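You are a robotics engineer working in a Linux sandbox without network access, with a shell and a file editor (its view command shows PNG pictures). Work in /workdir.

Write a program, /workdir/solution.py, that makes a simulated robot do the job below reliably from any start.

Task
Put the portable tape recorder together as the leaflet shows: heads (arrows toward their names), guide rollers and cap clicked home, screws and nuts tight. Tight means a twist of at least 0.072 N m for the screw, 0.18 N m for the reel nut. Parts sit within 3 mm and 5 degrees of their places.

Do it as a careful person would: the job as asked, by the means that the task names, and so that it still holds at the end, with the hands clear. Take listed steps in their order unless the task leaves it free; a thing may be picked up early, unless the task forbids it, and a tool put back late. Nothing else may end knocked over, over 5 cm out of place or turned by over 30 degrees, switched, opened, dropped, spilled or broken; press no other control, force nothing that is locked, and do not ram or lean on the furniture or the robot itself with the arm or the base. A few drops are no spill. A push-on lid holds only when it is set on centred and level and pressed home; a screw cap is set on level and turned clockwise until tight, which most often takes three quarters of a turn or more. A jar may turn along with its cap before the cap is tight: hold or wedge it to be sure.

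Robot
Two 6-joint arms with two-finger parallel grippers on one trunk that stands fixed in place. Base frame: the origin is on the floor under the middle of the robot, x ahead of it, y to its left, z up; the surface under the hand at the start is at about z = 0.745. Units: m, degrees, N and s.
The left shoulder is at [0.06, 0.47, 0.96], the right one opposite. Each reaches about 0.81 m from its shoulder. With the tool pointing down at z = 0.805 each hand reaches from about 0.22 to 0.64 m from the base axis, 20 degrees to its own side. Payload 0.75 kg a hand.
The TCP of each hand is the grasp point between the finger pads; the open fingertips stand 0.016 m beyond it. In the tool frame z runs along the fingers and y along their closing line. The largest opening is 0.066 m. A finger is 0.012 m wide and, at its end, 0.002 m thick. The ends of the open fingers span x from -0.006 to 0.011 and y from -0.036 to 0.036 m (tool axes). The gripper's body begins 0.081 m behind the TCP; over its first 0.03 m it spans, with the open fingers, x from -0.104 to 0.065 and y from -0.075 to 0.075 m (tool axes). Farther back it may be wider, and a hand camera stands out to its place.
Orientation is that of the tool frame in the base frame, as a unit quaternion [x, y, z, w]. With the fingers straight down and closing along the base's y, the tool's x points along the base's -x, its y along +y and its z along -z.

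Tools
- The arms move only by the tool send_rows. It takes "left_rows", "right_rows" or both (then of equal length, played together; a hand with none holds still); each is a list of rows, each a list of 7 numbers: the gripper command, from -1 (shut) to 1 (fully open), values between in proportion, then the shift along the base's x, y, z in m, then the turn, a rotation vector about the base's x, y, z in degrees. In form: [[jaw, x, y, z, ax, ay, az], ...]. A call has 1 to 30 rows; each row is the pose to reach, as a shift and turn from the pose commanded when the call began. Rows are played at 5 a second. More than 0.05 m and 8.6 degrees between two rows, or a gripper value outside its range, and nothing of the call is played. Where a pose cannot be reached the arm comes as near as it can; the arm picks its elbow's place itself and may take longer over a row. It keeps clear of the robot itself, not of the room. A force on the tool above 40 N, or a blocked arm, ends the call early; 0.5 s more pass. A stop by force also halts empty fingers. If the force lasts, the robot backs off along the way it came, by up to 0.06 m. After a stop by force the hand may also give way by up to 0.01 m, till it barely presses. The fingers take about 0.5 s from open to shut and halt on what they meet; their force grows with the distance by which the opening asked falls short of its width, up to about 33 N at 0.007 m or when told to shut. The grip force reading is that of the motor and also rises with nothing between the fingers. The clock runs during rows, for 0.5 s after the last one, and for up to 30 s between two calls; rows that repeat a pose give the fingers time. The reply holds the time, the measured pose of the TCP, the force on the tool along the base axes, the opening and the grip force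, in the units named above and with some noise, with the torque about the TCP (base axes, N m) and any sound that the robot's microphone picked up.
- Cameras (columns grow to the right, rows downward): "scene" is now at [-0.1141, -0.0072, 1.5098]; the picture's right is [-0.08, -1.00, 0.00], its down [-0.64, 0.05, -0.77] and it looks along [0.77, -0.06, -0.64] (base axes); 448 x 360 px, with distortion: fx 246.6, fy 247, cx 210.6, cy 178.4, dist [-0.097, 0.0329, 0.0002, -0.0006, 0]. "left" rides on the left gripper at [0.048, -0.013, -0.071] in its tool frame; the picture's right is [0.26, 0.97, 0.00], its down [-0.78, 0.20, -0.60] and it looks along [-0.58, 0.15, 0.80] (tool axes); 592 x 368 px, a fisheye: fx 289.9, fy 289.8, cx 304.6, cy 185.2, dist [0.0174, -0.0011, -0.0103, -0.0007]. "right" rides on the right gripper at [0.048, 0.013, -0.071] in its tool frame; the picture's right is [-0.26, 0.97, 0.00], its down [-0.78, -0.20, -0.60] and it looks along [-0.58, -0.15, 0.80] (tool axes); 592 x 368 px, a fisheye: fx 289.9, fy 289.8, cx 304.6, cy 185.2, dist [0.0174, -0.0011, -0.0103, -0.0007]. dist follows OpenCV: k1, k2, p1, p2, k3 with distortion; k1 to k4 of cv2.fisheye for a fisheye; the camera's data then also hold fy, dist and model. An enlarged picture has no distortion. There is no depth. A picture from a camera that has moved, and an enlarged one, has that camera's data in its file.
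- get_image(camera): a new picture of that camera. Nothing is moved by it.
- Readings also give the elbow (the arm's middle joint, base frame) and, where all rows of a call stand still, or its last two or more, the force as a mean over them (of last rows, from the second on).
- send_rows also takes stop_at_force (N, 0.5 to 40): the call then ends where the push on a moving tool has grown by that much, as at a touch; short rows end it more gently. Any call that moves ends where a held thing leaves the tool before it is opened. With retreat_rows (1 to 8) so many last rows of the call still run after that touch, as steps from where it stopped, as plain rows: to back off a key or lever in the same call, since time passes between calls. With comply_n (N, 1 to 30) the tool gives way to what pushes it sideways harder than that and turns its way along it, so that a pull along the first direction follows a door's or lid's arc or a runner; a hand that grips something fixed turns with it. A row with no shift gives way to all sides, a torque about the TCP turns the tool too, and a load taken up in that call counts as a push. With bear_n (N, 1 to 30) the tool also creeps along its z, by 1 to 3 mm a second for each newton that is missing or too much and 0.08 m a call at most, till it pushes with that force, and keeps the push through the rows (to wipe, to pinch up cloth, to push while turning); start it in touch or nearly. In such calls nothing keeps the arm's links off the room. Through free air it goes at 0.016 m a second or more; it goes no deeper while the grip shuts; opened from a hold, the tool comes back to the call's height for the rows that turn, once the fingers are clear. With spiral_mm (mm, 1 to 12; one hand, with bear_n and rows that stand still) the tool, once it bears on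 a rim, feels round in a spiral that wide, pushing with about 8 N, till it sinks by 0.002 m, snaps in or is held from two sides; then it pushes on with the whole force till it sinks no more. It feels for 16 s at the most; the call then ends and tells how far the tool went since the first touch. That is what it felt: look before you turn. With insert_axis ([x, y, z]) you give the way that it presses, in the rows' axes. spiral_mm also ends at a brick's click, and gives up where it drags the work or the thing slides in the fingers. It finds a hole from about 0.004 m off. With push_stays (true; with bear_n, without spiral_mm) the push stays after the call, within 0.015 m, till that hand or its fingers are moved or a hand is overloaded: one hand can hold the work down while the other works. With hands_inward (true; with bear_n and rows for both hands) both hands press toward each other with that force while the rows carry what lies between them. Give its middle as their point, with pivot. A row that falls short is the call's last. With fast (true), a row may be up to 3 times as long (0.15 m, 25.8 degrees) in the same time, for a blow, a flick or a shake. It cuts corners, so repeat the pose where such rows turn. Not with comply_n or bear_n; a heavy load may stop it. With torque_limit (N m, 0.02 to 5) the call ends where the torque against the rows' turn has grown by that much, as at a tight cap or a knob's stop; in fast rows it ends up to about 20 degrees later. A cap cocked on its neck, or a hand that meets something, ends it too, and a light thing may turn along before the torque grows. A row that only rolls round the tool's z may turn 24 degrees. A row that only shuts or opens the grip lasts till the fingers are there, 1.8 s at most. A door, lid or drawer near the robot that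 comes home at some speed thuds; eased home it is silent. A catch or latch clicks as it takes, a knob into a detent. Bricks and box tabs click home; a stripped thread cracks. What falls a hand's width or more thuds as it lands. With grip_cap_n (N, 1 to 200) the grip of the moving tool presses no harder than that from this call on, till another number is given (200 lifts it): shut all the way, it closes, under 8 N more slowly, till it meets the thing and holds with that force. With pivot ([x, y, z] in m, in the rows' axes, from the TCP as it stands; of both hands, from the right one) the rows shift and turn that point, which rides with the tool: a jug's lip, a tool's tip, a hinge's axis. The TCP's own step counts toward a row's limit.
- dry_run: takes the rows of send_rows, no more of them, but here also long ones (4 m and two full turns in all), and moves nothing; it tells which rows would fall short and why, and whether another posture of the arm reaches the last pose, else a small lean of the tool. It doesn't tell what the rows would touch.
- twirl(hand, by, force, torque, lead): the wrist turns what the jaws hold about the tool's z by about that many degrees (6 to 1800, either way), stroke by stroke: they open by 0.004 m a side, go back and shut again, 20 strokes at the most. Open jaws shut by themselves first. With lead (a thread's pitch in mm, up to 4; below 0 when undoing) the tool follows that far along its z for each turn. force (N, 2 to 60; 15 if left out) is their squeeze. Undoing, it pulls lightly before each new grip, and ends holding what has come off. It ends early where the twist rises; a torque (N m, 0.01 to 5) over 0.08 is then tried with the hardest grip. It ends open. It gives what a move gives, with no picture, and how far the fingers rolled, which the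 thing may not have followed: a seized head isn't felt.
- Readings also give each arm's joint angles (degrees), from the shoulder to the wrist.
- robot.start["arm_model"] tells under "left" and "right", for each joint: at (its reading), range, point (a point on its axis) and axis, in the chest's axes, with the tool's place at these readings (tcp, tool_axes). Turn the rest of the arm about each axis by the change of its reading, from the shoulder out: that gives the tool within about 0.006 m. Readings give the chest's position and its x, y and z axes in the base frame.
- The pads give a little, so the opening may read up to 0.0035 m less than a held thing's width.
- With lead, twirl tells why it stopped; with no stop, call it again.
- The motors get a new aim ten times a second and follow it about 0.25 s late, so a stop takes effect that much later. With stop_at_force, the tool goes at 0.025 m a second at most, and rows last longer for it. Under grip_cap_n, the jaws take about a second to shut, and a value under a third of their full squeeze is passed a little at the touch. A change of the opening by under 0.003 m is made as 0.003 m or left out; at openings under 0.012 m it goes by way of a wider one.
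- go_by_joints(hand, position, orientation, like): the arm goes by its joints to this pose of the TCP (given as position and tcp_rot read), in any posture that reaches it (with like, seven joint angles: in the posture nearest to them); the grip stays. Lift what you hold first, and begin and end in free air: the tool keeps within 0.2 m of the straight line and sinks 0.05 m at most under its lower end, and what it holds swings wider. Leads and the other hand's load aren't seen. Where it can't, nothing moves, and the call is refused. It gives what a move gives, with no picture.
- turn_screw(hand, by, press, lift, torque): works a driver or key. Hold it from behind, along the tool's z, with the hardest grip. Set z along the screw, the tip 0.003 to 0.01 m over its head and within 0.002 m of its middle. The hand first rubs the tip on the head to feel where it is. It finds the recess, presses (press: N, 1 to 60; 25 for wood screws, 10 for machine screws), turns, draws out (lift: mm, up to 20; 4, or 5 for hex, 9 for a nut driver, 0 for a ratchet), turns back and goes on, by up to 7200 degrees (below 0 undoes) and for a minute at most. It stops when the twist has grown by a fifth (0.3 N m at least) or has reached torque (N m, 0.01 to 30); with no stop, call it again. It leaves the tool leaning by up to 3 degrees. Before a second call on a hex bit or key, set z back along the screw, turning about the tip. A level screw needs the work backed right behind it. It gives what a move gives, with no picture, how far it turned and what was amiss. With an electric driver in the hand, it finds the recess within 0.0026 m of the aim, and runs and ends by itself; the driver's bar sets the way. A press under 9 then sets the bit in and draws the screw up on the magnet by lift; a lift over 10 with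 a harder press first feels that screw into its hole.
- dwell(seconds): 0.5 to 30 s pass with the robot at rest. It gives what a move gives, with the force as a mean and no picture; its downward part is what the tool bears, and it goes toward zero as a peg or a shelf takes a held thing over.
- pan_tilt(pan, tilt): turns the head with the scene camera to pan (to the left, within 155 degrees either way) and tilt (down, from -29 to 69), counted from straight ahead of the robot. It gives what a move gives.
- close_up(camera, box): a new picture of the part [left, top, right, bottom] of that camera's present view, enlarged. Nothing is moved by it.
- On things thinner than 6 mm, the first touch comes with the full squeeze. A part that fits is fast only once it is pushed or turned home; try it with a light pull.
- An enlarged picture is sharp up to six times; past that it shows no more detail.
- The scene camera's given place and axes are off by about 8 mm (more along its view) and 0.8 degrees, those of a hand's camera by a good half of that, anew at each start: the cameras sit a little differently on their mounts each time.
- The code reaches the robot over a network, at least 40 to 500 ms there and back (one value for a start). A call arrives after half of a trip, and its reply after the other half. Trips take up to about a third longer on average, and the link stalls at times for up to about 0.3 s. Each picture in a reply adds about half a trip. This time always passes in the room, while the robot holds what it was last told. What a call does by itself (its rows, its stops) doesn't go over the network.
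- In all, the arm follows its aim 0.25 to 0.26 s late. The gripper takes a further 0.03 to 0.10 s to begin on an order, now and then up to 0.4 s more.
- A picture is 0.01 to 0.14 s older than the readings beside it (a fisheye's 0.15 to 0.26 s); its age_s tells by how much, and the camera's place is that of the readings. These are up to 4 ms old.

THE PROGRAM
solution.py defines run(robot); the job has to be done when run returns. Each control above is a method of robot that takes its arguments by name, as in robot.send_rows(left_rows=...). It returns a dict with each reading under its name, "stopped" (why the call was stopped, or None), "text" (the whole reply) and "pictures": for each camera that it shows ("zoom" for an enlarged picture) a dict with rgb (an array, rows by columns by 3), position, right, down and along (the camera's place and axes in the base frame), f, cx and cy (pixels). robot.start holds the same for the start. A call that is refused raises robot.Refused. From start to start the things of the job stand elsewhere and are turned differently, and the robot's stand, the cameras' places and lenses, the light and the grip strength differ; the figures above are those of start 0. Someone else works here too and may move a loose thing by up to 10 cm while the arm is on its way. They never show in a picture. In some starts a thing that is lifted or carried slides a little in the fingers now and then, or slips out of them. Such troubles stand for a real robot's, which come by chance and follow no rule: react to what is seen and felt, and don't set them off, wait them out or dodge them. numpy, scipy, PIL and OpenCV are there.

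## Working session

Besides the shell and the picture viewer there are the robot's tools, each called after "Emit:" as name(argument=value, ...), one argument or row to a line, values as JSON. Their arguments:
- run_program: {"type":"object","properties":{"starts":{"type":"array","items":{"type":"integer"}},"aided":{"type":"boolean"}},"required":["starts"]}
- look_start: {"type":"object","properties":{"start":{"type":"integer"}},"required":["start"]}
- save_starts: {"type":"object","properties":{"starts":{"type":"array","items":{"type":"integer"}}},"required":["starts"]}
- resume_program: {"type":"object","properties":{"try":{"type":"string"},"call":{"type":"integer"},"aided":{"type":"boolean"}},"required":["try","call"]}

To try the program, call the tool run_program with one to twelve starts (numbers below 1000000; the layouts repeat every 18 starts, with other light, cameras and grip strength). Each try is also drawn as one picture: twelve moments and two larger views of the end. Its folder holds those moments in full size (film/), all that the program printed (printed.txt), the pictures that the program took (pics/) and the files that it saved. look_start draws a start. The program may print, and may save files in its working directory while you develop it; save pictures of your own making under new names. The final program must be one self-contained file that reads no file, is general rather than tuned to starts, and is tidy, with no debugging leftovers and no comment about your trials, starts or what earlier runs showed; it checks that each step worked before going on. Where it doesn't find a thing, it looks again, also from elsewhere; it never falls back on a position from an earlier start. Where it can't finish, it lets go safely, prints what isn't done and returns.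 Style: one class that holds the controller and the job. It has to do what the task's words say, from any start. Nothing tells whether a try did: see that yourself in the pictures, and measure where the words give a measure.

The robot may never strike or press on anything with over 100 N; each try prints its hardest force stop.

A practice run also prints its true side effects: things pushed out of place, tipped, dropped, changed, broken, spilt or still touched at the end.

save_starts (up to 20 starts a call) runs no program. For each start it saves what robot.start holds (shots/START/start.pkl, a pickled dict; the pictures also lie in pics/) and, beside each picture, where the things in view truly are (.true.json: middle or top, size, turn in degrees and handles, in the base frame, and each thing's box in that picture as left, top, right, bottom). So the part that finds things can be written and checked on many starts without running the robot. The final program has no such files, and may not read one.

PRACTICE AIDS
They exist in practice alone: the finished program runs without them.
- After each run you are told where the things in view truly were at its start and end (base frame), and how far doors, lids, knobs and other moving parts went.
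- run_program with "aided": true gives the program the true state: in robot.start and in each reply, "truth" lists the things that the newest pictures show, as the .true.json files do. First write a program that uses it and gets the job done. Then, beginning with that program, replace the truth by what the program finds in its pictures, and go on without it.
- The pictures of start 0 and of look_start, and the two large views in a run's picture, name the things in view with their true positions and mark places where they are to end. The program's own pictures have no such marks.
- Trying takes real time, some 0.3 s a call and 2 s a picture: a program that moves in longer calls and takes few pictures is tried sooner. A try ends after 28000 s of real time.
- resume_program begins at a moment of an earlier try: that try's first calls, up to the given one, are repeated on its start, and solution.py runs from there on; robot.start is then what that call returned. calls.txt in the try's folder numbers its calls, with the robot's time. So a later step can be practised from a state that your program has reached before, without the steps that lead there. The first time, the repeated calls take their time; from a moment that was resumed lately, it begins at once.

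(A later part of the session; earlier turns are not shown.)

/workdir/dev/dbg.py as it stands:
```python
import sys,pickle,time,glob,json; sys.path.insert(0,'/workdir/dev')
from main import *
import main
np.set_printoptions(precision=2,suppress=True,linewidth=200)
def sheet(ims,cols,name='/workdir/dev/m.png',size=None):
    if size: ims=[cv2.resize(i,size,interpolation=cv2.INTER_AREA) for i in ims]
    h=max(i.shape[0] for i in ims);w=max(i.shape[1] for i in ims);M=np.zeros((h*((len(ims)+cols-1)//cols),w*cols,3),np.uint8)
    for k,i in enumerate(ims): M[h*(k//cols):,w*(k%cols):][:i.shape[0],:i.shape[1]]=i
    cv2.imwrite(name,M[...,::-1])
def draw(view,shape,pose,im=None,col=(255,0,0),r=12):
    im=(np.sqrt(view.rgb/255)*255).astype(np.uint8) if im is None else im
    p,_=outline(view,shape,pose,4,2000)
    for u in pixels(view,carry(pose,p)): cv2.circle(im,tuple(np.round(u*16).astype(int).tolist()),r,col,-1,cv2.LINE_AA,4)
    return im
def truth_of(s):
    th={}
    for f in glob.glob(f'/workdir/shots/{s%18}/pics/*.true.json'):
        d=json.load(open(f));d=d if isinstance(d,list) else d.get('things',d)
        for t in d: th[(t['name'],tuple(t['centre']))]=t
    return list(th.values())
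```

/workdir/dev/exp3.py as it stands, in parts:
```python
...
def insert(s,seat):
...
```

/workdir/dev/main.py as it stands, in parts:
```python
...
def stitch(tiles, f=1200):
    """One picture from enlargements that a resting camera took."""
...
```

```bash
cd /workdir; grep -v "look\|rec True" runs/020_start5/log.txt | cut -c1-250
```

```text
   213 F [-8.0, 9.1, 2.5] [0.03, 0.05, -0.1]
   214   RESULT 0.63 [-17.91 -60.45  11.63] -23.4 3.56
   214    truth [([0.46, 0.068, 0.833], -115.0)]
   216   press 8 [ 0.15 -0.11 -0.09] [-5.6, 6.4, 8.8]
   218   press 14 [ 0.22 -0.14 -0.27] [-3.9, 4.6, 17.0]
   219   press 18 [ 0.3  -0.18 -0.41] [-0.1, 0.3, 19.0]
   221   press 22 [ 0.   -0.21 -4.47] [0.3, -0.9, 20.5]
   222   press 25 [ 0.07 -0.58 -5.29] [-1.7, 1.0, 26.8]
   224   RESULT 0.6 [-18.11 -59.9    9.08] -25.88 0.53
   224    truth [([0.46, 0.068, 0.829], -115.0)]
   224   ## 113 ['heard: snap']
   227 F [-8.0, 10.0, 1.5] [0.01, 0.03, -0.13]
   228   RESULT 0.59 [-17.83 -60.09   8.76] -15.55 1.64
   228    truth [([0.46, 0.068, 0.829], -104.0)]
   230   press 8 [ 0.09 -0.05 -0.12] [-4.2, 4.3, 9.4]
   231   press 14 [ 0.24 -0.12 -0.19] [-5.2, 5.1, 17.8]
   232   press 18 [ 0.24 -0.12 -0.19] [-0.6, 0.2, 22.1]
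   234   press 22 [ 0.21 -0.18 -0.34] [1.4, -1.9, 27.3]
   235   press 25 [ 0.18 -0.06 -0.4 ] [-2.6, 3.7, 26.4]
   238   RESULT 0.58 [-17.8  -59.96   8.67] -15.25 1.66
   238    truth [([0.46, 0.068, 0.829], -104.0)]
   240 F [-6.3, 7.1, 0.2] [0.07, 0.07, -0.11]
   241   RESULT 0.68 [-17.88 -59.98   8.93] -5.93 0.49
   241    truth [([0.46, 0.068, 0.829], -96.0)]
   243   press 8 [ 0.1  -0.03 -0.1 ] [-6.8, 6.9, 11.3]
   244   press 14 [ 0.11  0.02 -0.13] [-6.3, 5.6, 18.3]
   246   press 18 [ 0.13 -0.   -0.31] [-1.6, 1.4, 20.6]
   247   press 22 [ 0.19 -0.04 -0.4 ] [0.3, -0.2, 27.5]
   249   press 25 [ 0.11  0.04 -0.41] [0.5, -1.3, 28.8]
   251   RESULT 0.67 [-17.79 -59.85   8.76] -5.79 0.82
   251    truth [([0.46, 0.068, 0.829], -96.0)]
   253 F [-1.2, 2.1, 3.3] [0.15, 0.12, -0.15]
   254   RESULT 0.69 [-17.8  -59.71   8.76] -0.7 1.25
   254    truth [([0.46, 0.068, 0.829], -91.0)]
   256 F [-5.9, 7.0, 1.7] [0.08, 0.16, -0.12]
   257   RESULT 0.68 [-18.44 -59.85   8.94] 14.08 1.72
   257    truth [([0.46, 0.068, 0.829], -76.0)]
   259   grip 30 -> 30.6 0.1
   260   RESULT 0.7 [-18.48 -59.85   8.8 ] 14.31 1.89
   260    truth [([0.46, 0.068, 0.829], -76.0)]
   260 dict_keys(['stopped', 'text', 'time_s', 'left_position', 'left_tcp_rot', 'left_ft_force', 'left_mean force', 'left_moment', 'left_width', 'left_gripper_force', 'left_joint angles', 'left_elbow', 'right_position', 'right_tcp_rot', 'right_ft_for
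   260 end [ 0.64  0.16 -0.29 -2.06  0.73 -1.12] [ 2.8 -2.3  6.6 -0.1 -0.2 -0. ] [-0. -0. -0. -0. -0. -0.] [-0. -0. -0. -0. -0. -0.] [ 2.7 -2.1 -0.  -0.  -0.  -0.3] cpu 3.81
```

```bash
cd /workdir; cat > /tmp/v.py <<'EOF'
import sys;sys.path.insert(0,'/workdir/dev')
from dbg import *
ims=[]
for s in sys.argv[1:]:
    L=pickle.load(open(f'runs/009_start{s}/log.pkl','rb'));T=[l['pic'] for l in L if l['tag']=='tile'];pic=stitch(T);print(len(T),pic['rgb'].shape,T[0]['rgb'].shape,T[0]['f']);ims.append(pic['rgb'])
sheet(ims,1)
EOF
python3 /tmp/v.py 5 2; grep -n "tile" -B12 -A5 dev/exp_old.py | head -60
```

```text
8 (634, 1823, 3) (358, 448, 3) 1048.6
10 (640, 1821, 3) (358, 448, 3) 1182.0
16-def job(b,st,robot):
17-    if st<18:
18-        b.jump('left',[.2,.68,1.0],tool_R(55,0));b.jump('right',[.2,-.68,1.0],tool_R(-55,0))
19-        robot.pan_tilt(pan=0,tilt=48)
20-        p=b.snap('scene',None,'full')
21-        P=np.array([[x,y,z] for x in(.22,.82) for y in(-.56,.56) for z in (.745,.76)])-p['position']
22-        u=P@p['right']/(P@p['along'])*p['f']+p['cx'];v=P@p['down']/(P@p['along'])*p['f']+p['cy']
23-        print(u.min(),u.max(),v.min(),v.max(),file=F)
24-        W,H=90,72
25-        for y in np.linspace(v.min(),v.max()-H,int(np.ceil((v.max()-v.min())/(H-4)))):
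26-            for x in np.linspace(u.min(),u.max()-W,int(np.ceil((u.max()-u.min())/(W-4)))):
27-                x=min(max(x,0),448-W)
28:                b.snap('scene',[int(x),int(y),int(x)+W,int(y)+H],'tile')
29-    if st==18:
30-        b.jump('left',[.36,.2,1.0],tool_R(-90,53))
31-        for roll in (0,90,180-10,-90):
32-            b.jump('right',[.36,-.08,.93],tool_R(90,0,roll) if roll!=170 else tool_R(90,0,130))
33-            b.snap('left',[150,0,450,300],'gripper');b.log[-1]['r']=b.r
```

View /workdir/dev/m.png

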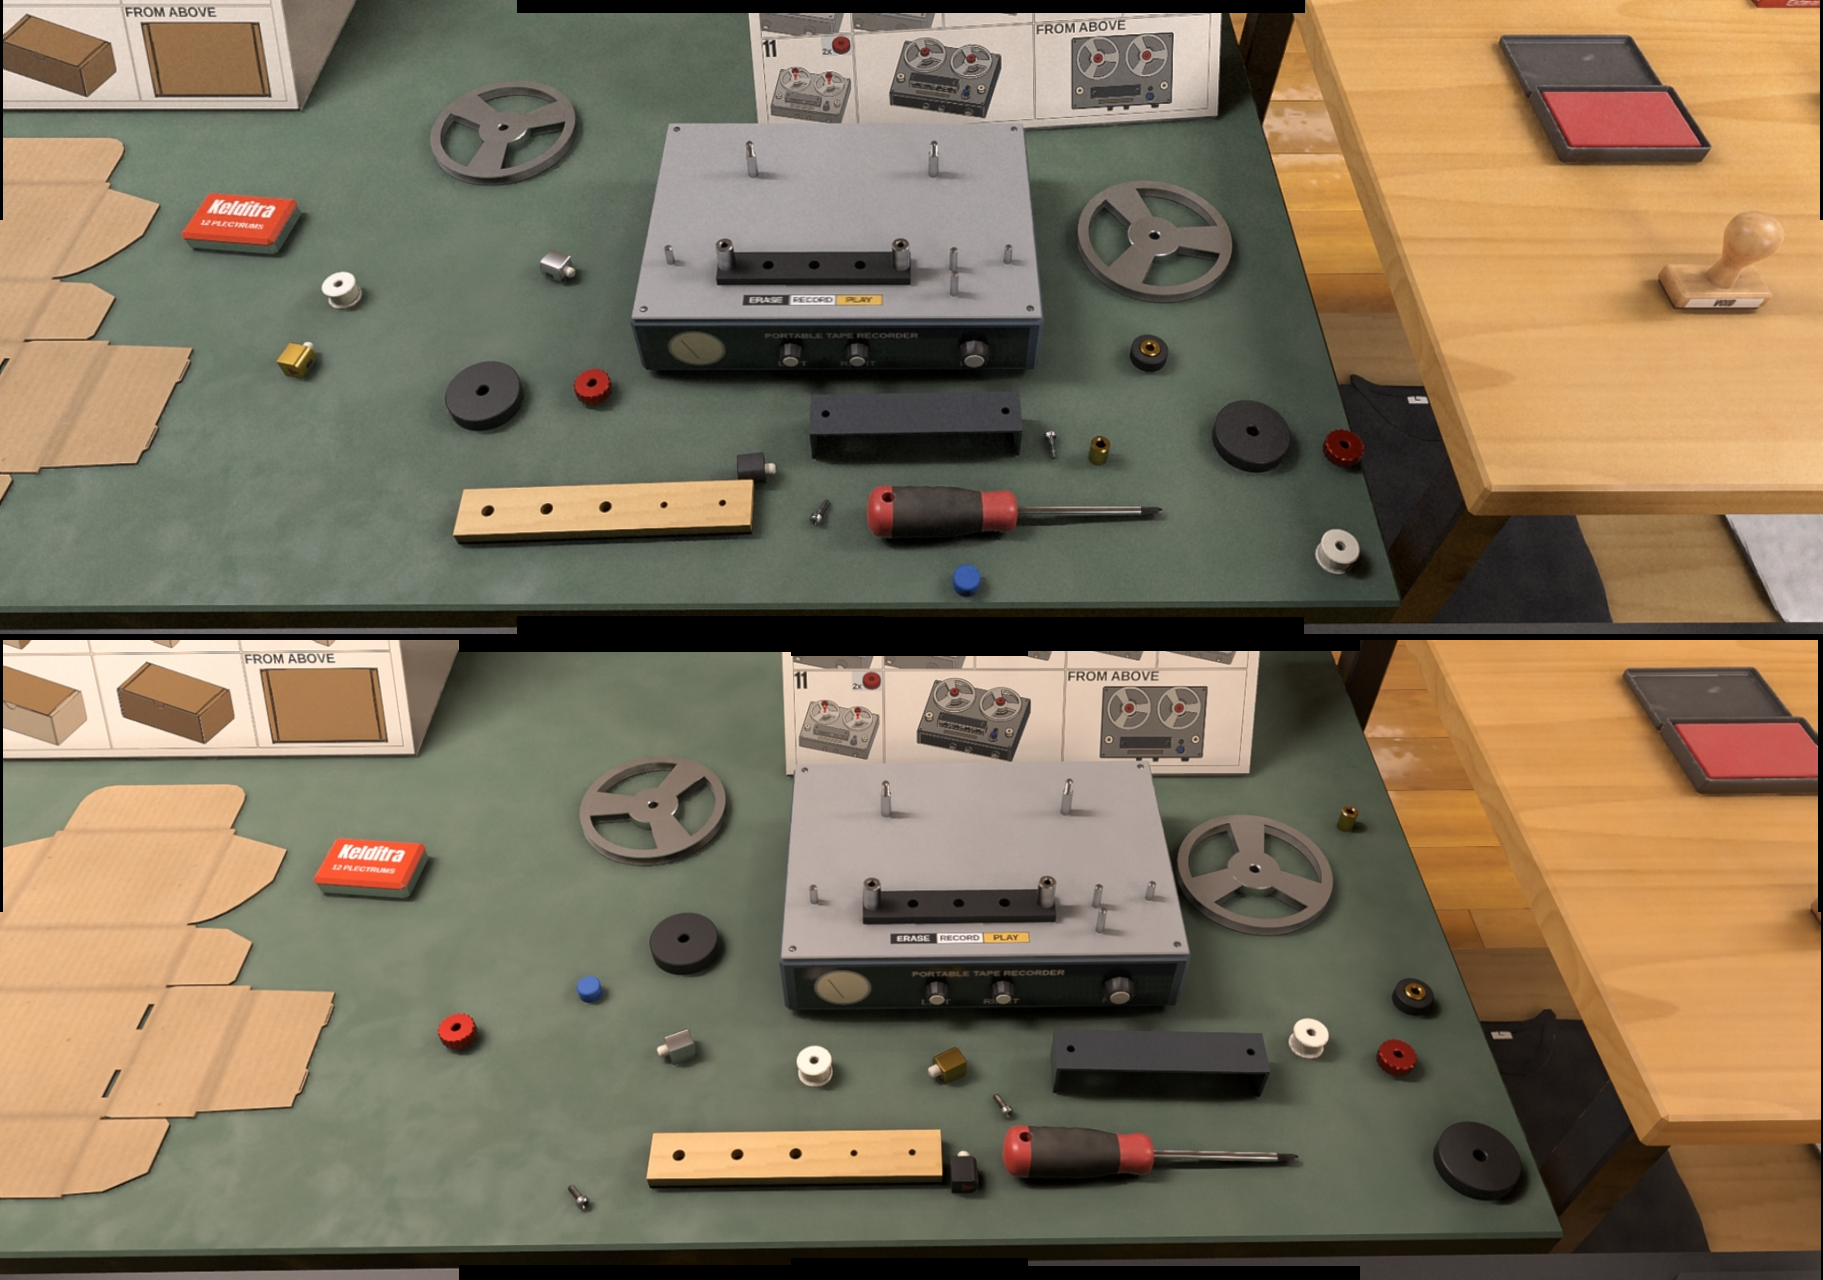

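```bash
cd /workdir/dev; wc -l src/*.py; cat src/a_geom.py src/b_shapes.py
```

```text
  159 src/a_geom.py
  249 src/b_shapes.py
  367 src/c_vision.py
  121 src/d_plan.py
  398 src/e_robot.py
 1294 total
"""Assembles the portable tape recorder with two arms, guided by models fitted to the cameras' pictures.

Poses are 4 x 4 matrices in metres. Shapes are written in millimetres, angles in degrees; joint angles are radians.
"""
from types import SimpleNamespace

import cv2
import numpy as np
from scipy.optimize import lsq_linear
from scipy.spatial import ConvexHull
from scipy.spatial.transform import Rotation

MM = 1e-3
TABLE = 0.745
DECK = 69.5 * MM
HANDS = ("left", "right")


# ---------------------------------------------------------------- poses

def frame(axes=np.eye(3), origin=(0, 0, 0)):
    pose = np.eye(4)
    pose[:3, :3], pose[:3, 3] = axes, origin
    return pose


def shift(x=0, y=0, z=0):
    """A translation in millimetres."""
    return frame(origin=np.array([x, y, z], float) * MM)


def turn(axis, degrees):
    """Rotations about "x", "y" or "z", one for each angle given."""
    angle = np.radians(degrees)
    i, j = {"x": (1, 2), "y": (2, 0), "z": (0, 1)}[axis]
    pose = np.broadcast_to(np.eye(4), np.shape(angle) + (4, 4)).copy()
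    pose[..., i, i] = pose[..., j, j] = np.cos(angle)
    pose[..., j, i], pose[..., i, j] = np.sin(angle), -np.sin(angle)
    return pose


def inv(pose):
    return np.linalg.inv(pose)


def carry(pose, points):
    return np.asarray(points) @ pose[:3, :3].T + pose[:3, 3]


def unit(vectors):
    vectors = np.asarray(vectors, float)
    return vectors / np.maximum(np.linalg.norm(vectors, axis=-1, keepdims=True), 1e-12)


def rotvec(axes):
    return Rotation.from_matrix(axes).as_rotvec()


def nudged(pose, step):
    """The pose after a shift and a turn (six numbers) in its own frame."""
    return pose @ frame(Rotation.from_rotvec(step[3:]).as_matrix(), step[:3])


def apart(pose, other):
    """The step that nudges one pose into the other."""
    between = inv(pose) @ other
    return np.r_[between[:3, 3], rotvec(between[:3, :3])]


def spread(millimetres, degrees):
    """The covariance of a step."""
    return np.diag(np.r_[np.ones(3) * millimetres * MM, np.radians(np.ones(3) * degrees)] ** 2)


def seen_from(pose, covariance):
    """A covariance of steps in one frame, restated in the frame in which that one has the given pose."""
    lever = np.zeros((6, 6))
    lever[:3, :3] = lever[3:, 3:] = pose[:3, :3]
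    lever[:3, 3:] = np.cross(pose[:3, 3], pose[:3, :3].T).T
    return lever @ covariance @ lever.T


def yaw_of(pose):
    return np.degrees(np.arctan2(pose[..., 1, 0], pose[..., 0, 0]))


def tilt_of(pose):
    return np.degrees(np.arccos(np.clip(pose[..., 2, 2], -1, 1)))


def wrapped(degrees, period=360):
    return (degrees + period / 2) % period - period / 2


def righted(pose):
    """The pose with its z turned straight up the shortest way."""
    axis = unit(np.cross(pose[:3, 2], (0, 0, 1))) * np.radians(tilt_of(pose))
    return frame(Rotation.from_rotvec(axis).as_matrix() @ pose[:3, :3], pose[:3, 3])


def swung(pose, centre, degrees):
    """The pose turned about the vertical through a point."""
    return frame(origin=centre) @ turn("z", degrees) @ frame(origin=-np.asarray(centre)) @ pose


def leaning(azimuth, tilt):
    """A tool that points down and leans toward the azimuth; with a positive tilt its camera is underneath."""
    return turn("z", azimuth) @ turn("y", 180 - np.asarray(tilt))


# ---------------------------------------------------------------- arms

SHOULDER = {"left": np.array([0.06, 0.47, 0.96]), "right": np.array([0.06, -0.47, 0.96])}
UPPER_ARM, FOREARM, WRIST = np.hypot(0.3, 0.06), 0.3, 0.1998
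ELBOW_SET = np.arctan2(0.06, 0.3)


def tool_at(hand, joints):
    """Forward kinematics: waist, shoulder, elbow, forearm roll, wrist pitch, wrist roll."""
    waist, shoulder, elbow, roll, pitch, spin = np.degrees(joints).T
    base = turn("z", waist)
    upper = base @ turn("y", shoulder + np.degrees(ELBOW_SET))
    fore = base @ turn("y", shoulder + elbow)
    tool = fore @ turn("z", roll) @ turn("y", pitch) @ turn("z", spin)
    links = UPPER_ARM * upper[..., :3, 2] + FOREARM * fore[..., :3, 2] + WRIST * tool[..., :3, 2]
    tool[..., :3, 3] = SHOULDER[hand] + links
    return tool


def wrist_of(hand, tool):
    return tool[..., :3, 3] - WRIST * tool[..., :3, 2] - SHOULDER[hand]


def joints_for(hand, tool):
    """Inverse kinematics with the elbow up; a pose too far away gets the stretched arm."""
    wrist = wrist_of(hand, tool)
    far = np.linalg.norm(wrist, axis=-1).clip(0.05, UPPER_ARM + FOREARM - 1e-5)
    waist = np.arctan2(wrist[..., 1], wrist[..., 0])
    slope = np.arctan2(np.hypot(wrist[..., 0], wrist[..., 1]), wrist[..., 2])
    upper = slope - np.arccos((UPPER_ARM ** 2 + far ** 2 - FOREARM ** 2) / (2 * UPPER_ARM * far))
    fore = slope + np.arccos((FOREARM ** 2 + far ** 2 - UPPER_ARM ** 2) / (2 * FOREARM * far))
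    rest = turn("y", -np.degrees(fore)) @ turn("z", -np.degrees(waist)) @ tool
    return np.stack([waist, upper - ELBOW_SET, fore - upper + ELBOW_SET, np.arctan2(rest[..., 1, 2], rest[..., 0, 2]),
                     np.arccos(rest[..., 2, 2].clip(-1, 1)), np.arctan2(rest[..., 2, 1], -rest[..., 2, 0])], -1)


def ramp(value, easy, limit):
    """A cost that grows from 0 at the easy value to 1 at the limit and is infinite past it."""
    share = np.maximum((value - easy) / (limit - easy), 0)
    return np.where(share > 1, np.inf, share ** 2)


def strain(hand, tool):
    """How awkward tool poses are for an arm; infinite where it cannot take them."""
    wrist = wrist_of(hand, tool)
    _, _, _, roll, pitch, spin = np.moveaxis(np.degrees(joints_for(hand, tool)), -1, 0)
    return (2 * ramp(np.linalg.norm(wrist, axis=-1), 0.55, 0.598) + ramp(np.hypot(wrist[..., 0], wrist[..., 1]), 0.28, 0.19)
            + ramp(wrist[..., 0], 0.1, 0.0) + ramp(abs(roll), 40, 150) + ramp(pitch, 40, 15) + ramp(pitch, 90, 106)
            + ramp(abs(spin), 60, 166) / 2)


# ---------------------------------------------------------------- shapes
# A shape is a list of pieces. A piece has edges to look for (rows of two ends, the normals of the two faces that meet
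# there, and whether the edge is sharp), or it is a convex lump that hides things, or a painted patch.

def piece(points, edges=np.zeros((0, 13)), planes=None, paint=None, facing=None):
    return [SimpleNamespace(points=points, edges=edges, planes=planes, paint=paint, facing=facing)]


def disc(radius, x=0, y=0, corners=24):
    angle = np.arange(corners) * 2 * np.pi / corners
    return np.c_[x + radius * np.cos(angle), y + radius * np.sin(angle)]


def oblong(x0, x1, y0, y1):
    return np.array([[x0, y0], [x1, y0], [x1, y1], [x0, y1]], float)


def level(outline, z):
    return np.c_[outline, np.full(len(outline), float(z))] * MM


def lump(points, paint=None):
    return piece(points, planes=np.unique(ConvexHull(points).equations.round(6), axis=0), paint=paint)


def core(radius, z0, z1, paint=None, x=0, y=0):
    """The inside of a turned body: it hides and is painted, but has no edges of its own."""
    ring = disc(radius - 0.1, x, y, 32 if radius > 20 else 16)
    return lump(np.vstack([level(ring, z0), level(ring, z1)]), paint)


def mark(outline, z, paint=None):
    """A closed line on a face that looks up."""
    ring = level(outline, z)
    up = np.tile((0., 0., 1.), (len(ring), 1))
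    return piece(ring, np.c_[ring, np.roll(ring, -1, 0), up, up, up[:, 2]], paint=paint, facing=up[0])


def loft(low, high, paint=None, rims=(True, True), creases=True):
    """The convex body between two level rings of corners that run anticlockwise."""
    next_low, next_high, one = np.roll(low, -1, 0), np.roll(high, -1, 0), np.ones((len(low), 1))
    side = unit(np.cross(next_low - low, high - low))
    before = np.roll(side, 1, 0)
    edges = [np.c_[low, high, side, before, creases & ((side * before).sum(1) < 0.8)]]
    if rims[0]:
        edges.append(np.c_[low, next_low, side, one * (0, 0, -1), one * creases])
    if rims[1]:
        edges.append(np.c_[high, next_high, side, one * (0, 0, 1), one * creases])
    body = lump(np.vstack([low, high]), paint)
    body[0].edges = np.vstack(edges)
    return body


def prism(outline, z0, z1, paint=None, **options):
    return loft(level(outline, z0), level(outline, z1), paint, **options)


def lathe(profile, x=0, y=0):
    """The edges of a turned surface. Its profile (radius, z) has the material on its left; its ends are not edges."""
    profile = np.array(profile, float)
    corners = int(np.clip(12 * np.sqrt(profile[:, 0].max()), 20, 96))
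    angle, one = (np.arange(corners) + 0.5) * 2 * np.pi / corners, np.ones((corners, 1))
    steps = unit(np.diff(profile, axis=0))
    faces = [np.c_[dz * np.cos(angle), dz * np.sin(angle), -dr * one] for dr, dz in steps]
    rings = [level(disc(radius, x, y, corners), z) for radius, z in profile]
    edges = [np.c_[rings[i], np.roll(rings[i], -1, 0), faces[i - 1], faces[i], one] for i in range(1, len(steps))]
    edges += [np.c_[rings[i], rings[i + 1], faces[i], np.roll(faces[i], 1, 0), 0 * one]
              for i in range(len(steps)) if steps[i, 1] > 0.1]
    return piece(np.vstack(rings), np.vstack(edges))


def placed(shape, pose):
    axes, moved = pose[:3, :3], []
    for old in shape:
        edges, planes = old.edges, old.planes
        edges = np.c_[carry(pose, edges[:, :3]), carry(pose, edges[:, 3:6]),
                      edges[:, 6:9] @ axes.T, edges[:, 9:12] @ axes.T, edges[:, 12]]
        if planes is not None:
            normals = planes[:, :3] @ axes.T
            planes = np.c_[normals, planes[:, 3] - normals @ pose[:3, 3]]
        moved += piece(carry(pose, old.points), edges, planes, old.paint, None if old.facing is None else axes @ old.facing)
    return moved


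def lumps(shape):
    return [each for each in shape if each.planes is not None]


def corners_of(shape):
    return np.vstack([each.points for each in lumps(shape)])


def barrel(radius, z0, z1):
    return [(0, z0), (radius - 0.8, z0), (radius, z0 + 0.8), (radius, z1 - 0.8), (radius - 0.8, z1)]


def bore(radius, top):
    return [(radius + 0.8, top), (radius, top - 0.8), (radius, top - 5)]


def pin(radius, z0, z1, x, y):
    return (lathe([(radius, z0), (radius, z1 - 1), (radius - 1, z1), (0, z1)], x, y)
            + core(radius, z0, z1 - 0.9, None, x, y))


def head_shape(paint):
    half = [(1.5, -8.7), (3.8, -8.3), (6.4, -7.2), (8.4, -5.4), (9, -3.5), (9, 8.8)]
    body = prism(np.array(half + [(-x, y) for x, y in half[::-1]]), 0, 18, paint)
    peg = lathe([(0, -8), (2.1, -8), (3.87, -6.3), (3.87, 0)]) + core(3.87, -6.4, 0, "white") + core(2.1, -7.9, -6, "white")
    return body + peg + mark([(0, -6), (5, 4), (-5, 4)], 18, "red")


def cover_shape():
    holes = mark(disc(3.15, -64), 34) + mark(disc(3.15, 64), 34)
    walls = prism(oblong(-75, -72, -16.5, 16.5), 0, 34, "dark") + prism(oblong(72, 75, -16.5, 16.5), 0, 34, "dark")
    for wall in walls:
        wall.edges = wall.edges[np.minimum(wall.edges[:, 2], wall.edges[:, 5]) < 30 * MM]
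    top = prism(oblong(-75, 75, -16.5, 16.5), 31, 34, "dark", rims=(False, True))
    back = prism(oblong(-75, 75, 14, 16.5), 0, 31, "dark", rims=(True, False))
    return top + walls + back + holes


def reel_shape():
    shape = lathe([(9, 11)] + bore(4.3, 11)) + core(63.5, 9.8, 10.1, "steel") + core(22, 0.1, 10)
    for z in (1.3, 11):
        shape += lathe([(55, z - 1.3), (63.5, z - 1.3), (63.5, z), (55, z)])
    outer, inner = np.radians(np.linspace(15.75, 104.25, 12)), np.radians(np.linspace(91.5, 28.5, 8))
    window = mark(np.r_[np.c_[np.cos(outer), np.sin(outer)] * 55, np.c_[np.cos(inner), np.sin(inner)] * 21.2], 11, "gap")
    return shape + [each for angle in (0, 120, 240) for each in placed(window, turn("z", angle))]


def guide_shape():
    profile = barrel(12.5, 0, 18)
    profile[3:3] = [(12.5, 2.1), (10.4, 2.8), (10.4, 15.2), (12.5, 15.9)]
    return (lathe(profile + bore(3.2, 18))
            + core(12.5, 0.9, 2, "white") + core(10.4, 1, 17, "white") + core(12.5, 16, 17.1, "white"))


def recorder_shape():
    """In the recorder's frame: the middle of the deck, x to the right and y to the back."""
    shape = mark(oblong(-148, 148, -103, 103), 0, "deck")
    shape += lump(np.vstack([level(oblong(-150, 150, -105, 105), z) for z in (-69.5, -2.5)]
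                            + [level(oblong(-148, 148, -103, 103), 0)]), "dark")
    shape += lump(np.vstack([level(oblong(-50, 115, -117, -105), z) for z in (-46, -22)]))
    shape += prism(oblong(-89, 53, -73, -47), 0, 8, "dark")
    for side in (-1, 1):
        shape += lathe([(3.9, 0), (3.9, 23.5), (0, 23.5)], 72 * side, 42) + core(3.9, 0, 23.4, None, 72 * side, 42)
        shape += pin(2.6, 23.5, 36.5, 72 * side, 42) + pin(2.92, 0, 17.3, 126 * side, -50)
        shape += mark(disc(2.87, 140.4 * side, 95), 0) + mark(disc(2.87, 140.4 * side, -95), 0)
    shape += pin(2.92, 0, 22, 85, -57) + pin(2.92, 0, 24, 85, -81)
    for x in (-52, -18, 16):
        shape += mark(disc(4.07, x, -60), 8)
    for x in (-82, 46):
        shape += lathe([(6.5, 8), (6.5, 30.7), (0, 30.7)], x, -60) + core(6.5, 8, 30.6, None, x, -60)
        shape += mark(disc(2.45, x, -60), 30.7)
    for x0, x1 in ((-69, -35), (-35, -1.4), (-1.4, 33)):
        shape += mark(oblong(x0, x1, -91.6, -82.1), 0)
    return shape


def finger_rings(gap, side, z, margin=0.0):
    """A finger's cross-section (mm) at a height z of the tool frame; its tip is at z = 16."""
    back = 16 - z
    inner, outer = gap / 2 + 0.094 * back - margin, gap / 2 + 1.57 + 0.443 * back + margin
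    return oblong(-2.08 - 0.358 * back - margin, 7.9 + 0.19 * back + margin, *sorted((side * inner, side * outer)))


def fingers_shape(gap, length=38, margin=0.0):
    return [each for side in (-1, 1) for each in loft(
        level(finger_rings(gap, side, 16 - length, margin), 16 - length),
        level(finger_rings(gap, side, 16, margin), 16 + margin), rims=(False, True), creases=False)]


def hand_points(gap):
    """Points all over the hand in the tool frame: those near the fingertips, and the rest."""
    def rim(ring, z, count):
        return np.vstack([level(np.linspace(a, b, count, endpoint=False), z) for a, b in zip(ring, np.roll(ring, -1, 0))])

    tips = [rim(finger_rings(gap, side, z), z, 2 + (z < 10)) for side in (-1, 1) for z in (16, 12, 8, 3, -3, -10)]
    rest = [rim(finger_rings(gap, side, z), z, 3) for side in (-1, 1) for z in (-20, -32, -44, -56)]
    rest += [rim(oblong(-20, 20, -75, 75), z, 8) for z in (-81, -100)]
    rest += [rim(oblong(46, 65, -22, 22), z, 3) for z in (-73, -92)]
    rest += [rim(oblong(x - 10, x, -22, 22), z, 3) for x, z in ((-95, -96), (-75, -104), (-55, -113), (-104, -117))]
    rest += [rim(oblong(-32, 32, -32, 32), z, 2) for z in (-130, -170, -210)]
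    return np.vstack(tips), np.vstack(rest)


# ---------------------------------------------------------------- parts
# A part's frame lies on its axis, with z up as it is fitted. The fingers take it across `width` at the height `grip`
# and may reach `room` past that. It leads with its end at `lead`, and is the same after a turn by `period`.

def kind(shape, width=0, grip=0, room=6, period=10, lead=0, rests=(0,), sides=(0,), offset=0, scale=None):
    corners = corners_of(shape)
    middle = np.array([0, 0, (corners[:, 2].min() + corners[:, 2].max()) / 2])
    rests = [turn("y", tilt) @ turn("z", side) @ frame(origin=-middle)
             for tilt in rests for side in ((0, 180) if tilt == 90 and period == 360 else (0,))]
    rests = [frame(origin=(0, 0, -carry(rest, corners)[:, 2].min())) @ rest for rest in rests]
    radius = np.linalg.norm(corners - middle, axis=1).max()
    holds = np.array([turn("z", side) @ shift(0, offset, grip) @ turn("z", flip) for side in sides for flip in (0, 180)])
    return SimpleNamespace(shape=shape, width=width, grip=grip, room=room, period=period, lead=lead, rests=rests,
                           holds=holds, middle=middle, radius=radius, scale=scale or radius / MM)


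HEAD = dict(width=18, grip=10, room=7, period=360, lead=-8, rests=(90, 180), sides=(0, 90))
KINDS = {
    "erase head": kind(head_shape("dark"), **HEAD),
    "record head": kind(head_shape("silver"), **HEAD),
    "playback head": kind(head_shape("gold"), **HEAD),
    "head cover": kind(cover_shape(), 33, 32, 6, 360, scale=35),
    "screw": kind(lathe([(0, 0), (1.65, 0), (2.5, 0.85), (2.5, 15), (4.5, 15), (4.5, 19.5), (4, 20), (0, 20)])
                  + core(2.5, 0.3, 15, "steel") + core(4.5, 15, 19.6, "steel"), 9, 17.5, 3.8, rests=(81, 180), scale=7),
    "capstan sleeve": kind(lathe(barrel(7, 0, 20) + bore(3.3, 20)) + core(7, 0.5, 19.1, "gold")
                           + mark(disc(3.3), 19.2, "dark"), 14, 14, 6, rests=(0, 90)),
    "pinch roller": kind(lathe(barrel(14, 1, 15) + [(7.5, 15), (7.5, 15.2), (6.7, 16)] + bore(3.3, 16))
                         + core(14, 1.5, 14.3, "dark") + core(7.5, 0, 15.1) + mark(disc(7.5), 15.2, "gold")
                         + mark(disc(3.3), 15.2, "dark"), 28, 10, 7, rests=(0, 90)),
    "roller cap": kind(lathe(barrel(9, 0, 12) + [(0, 12)]) + core(9, 0.5, 11.3, "blue"), 18, 8, 6, rests=(0, 90, 180)),
    "guide roller": kind(guide_shape(), 25, 14, 7, rests=(0, 90)),
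    "reel table": kind(lathe(barrel(27, 0, 14) + bore(4.3, 14)) + core(27, 0.5, 13.1, "dark"), 54, 9, 7),
    "empty reel": kind(reel_shape(), 8.5, 9, 7, 120, sides=(-30,), offset=59.25),
    "reel nut": kind(lathe([(0, 5), (13.1, 5), (13.1, 15), (3.27, 15), (3.27, 10)]) + core(13.1, 5, 14.8, "red")
                     + core(7, 0, 5, "red"), 26.5, 10.5, 7, rests=(0, 90, 180)),
}
CLUTTER = {
    "block": kind(prism(oblong(-100, 100, -18, 18), 0, 10, "gold"), period=180, scale=35),
    "screwdriver": kind(placed(core(15, 75, 90, "red") + core(16, 15, 75, "dark") + core(14, -10, 15, "red")
                               + core(3, -115, -10, "steel"), turn("y", 90)), period=360, scale=30),
}
RECORDER = kind(recorder_shape(), period=360, scale=120)


def seat(name, x, y, z, mouth, task):
    """A part's place in the recorder's frame, and the height at which it meets its pin or hole."""
    return SimpleNamespace(name=name, pose=shift(x, y, z), mouth=mouth, task=task)


LEAFLET = [
    seat("erase head", -52, -60, 8, 8, "click"), seat("record head", -18, -60, 8, 8, "click"),
    seat("playback head", 16, -60, 8, 8, "click"), seat("head cover", -18, -60, 0, 31, "set"),
    seat("screw", -82, -60, 19, 34, "screw"), seat("screw", 46, -60, 19, 34, "screw"),
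    seat("capstan sleeve", 85, -57, 0, 22, "set"), seat("pinch roller", 85, -81, 0, 24, "set"),
    seat("roller cap", 85, -81, 16, 24, "click"),
    seat("guide roller", -126, -50, 0, 17.3, "click"), seat("guide roller", 126, -50, 0, 17.3, "click"),
    seat("reel table", -72, 42, 0, 36.5, "set"), seat("reel table", 72, 42, 0, 36.5, "set"),
    seat("empty reel", -72, 42, 14, 36.5, "set"), seat("empty reel", 72, 42, 14, 36.5, "set"),
    seat("reel nut", -72, 42, 25, 36.5, "screw"), seat("reel nut", 72, 42, 25, 36.5, "screw"),
]
```

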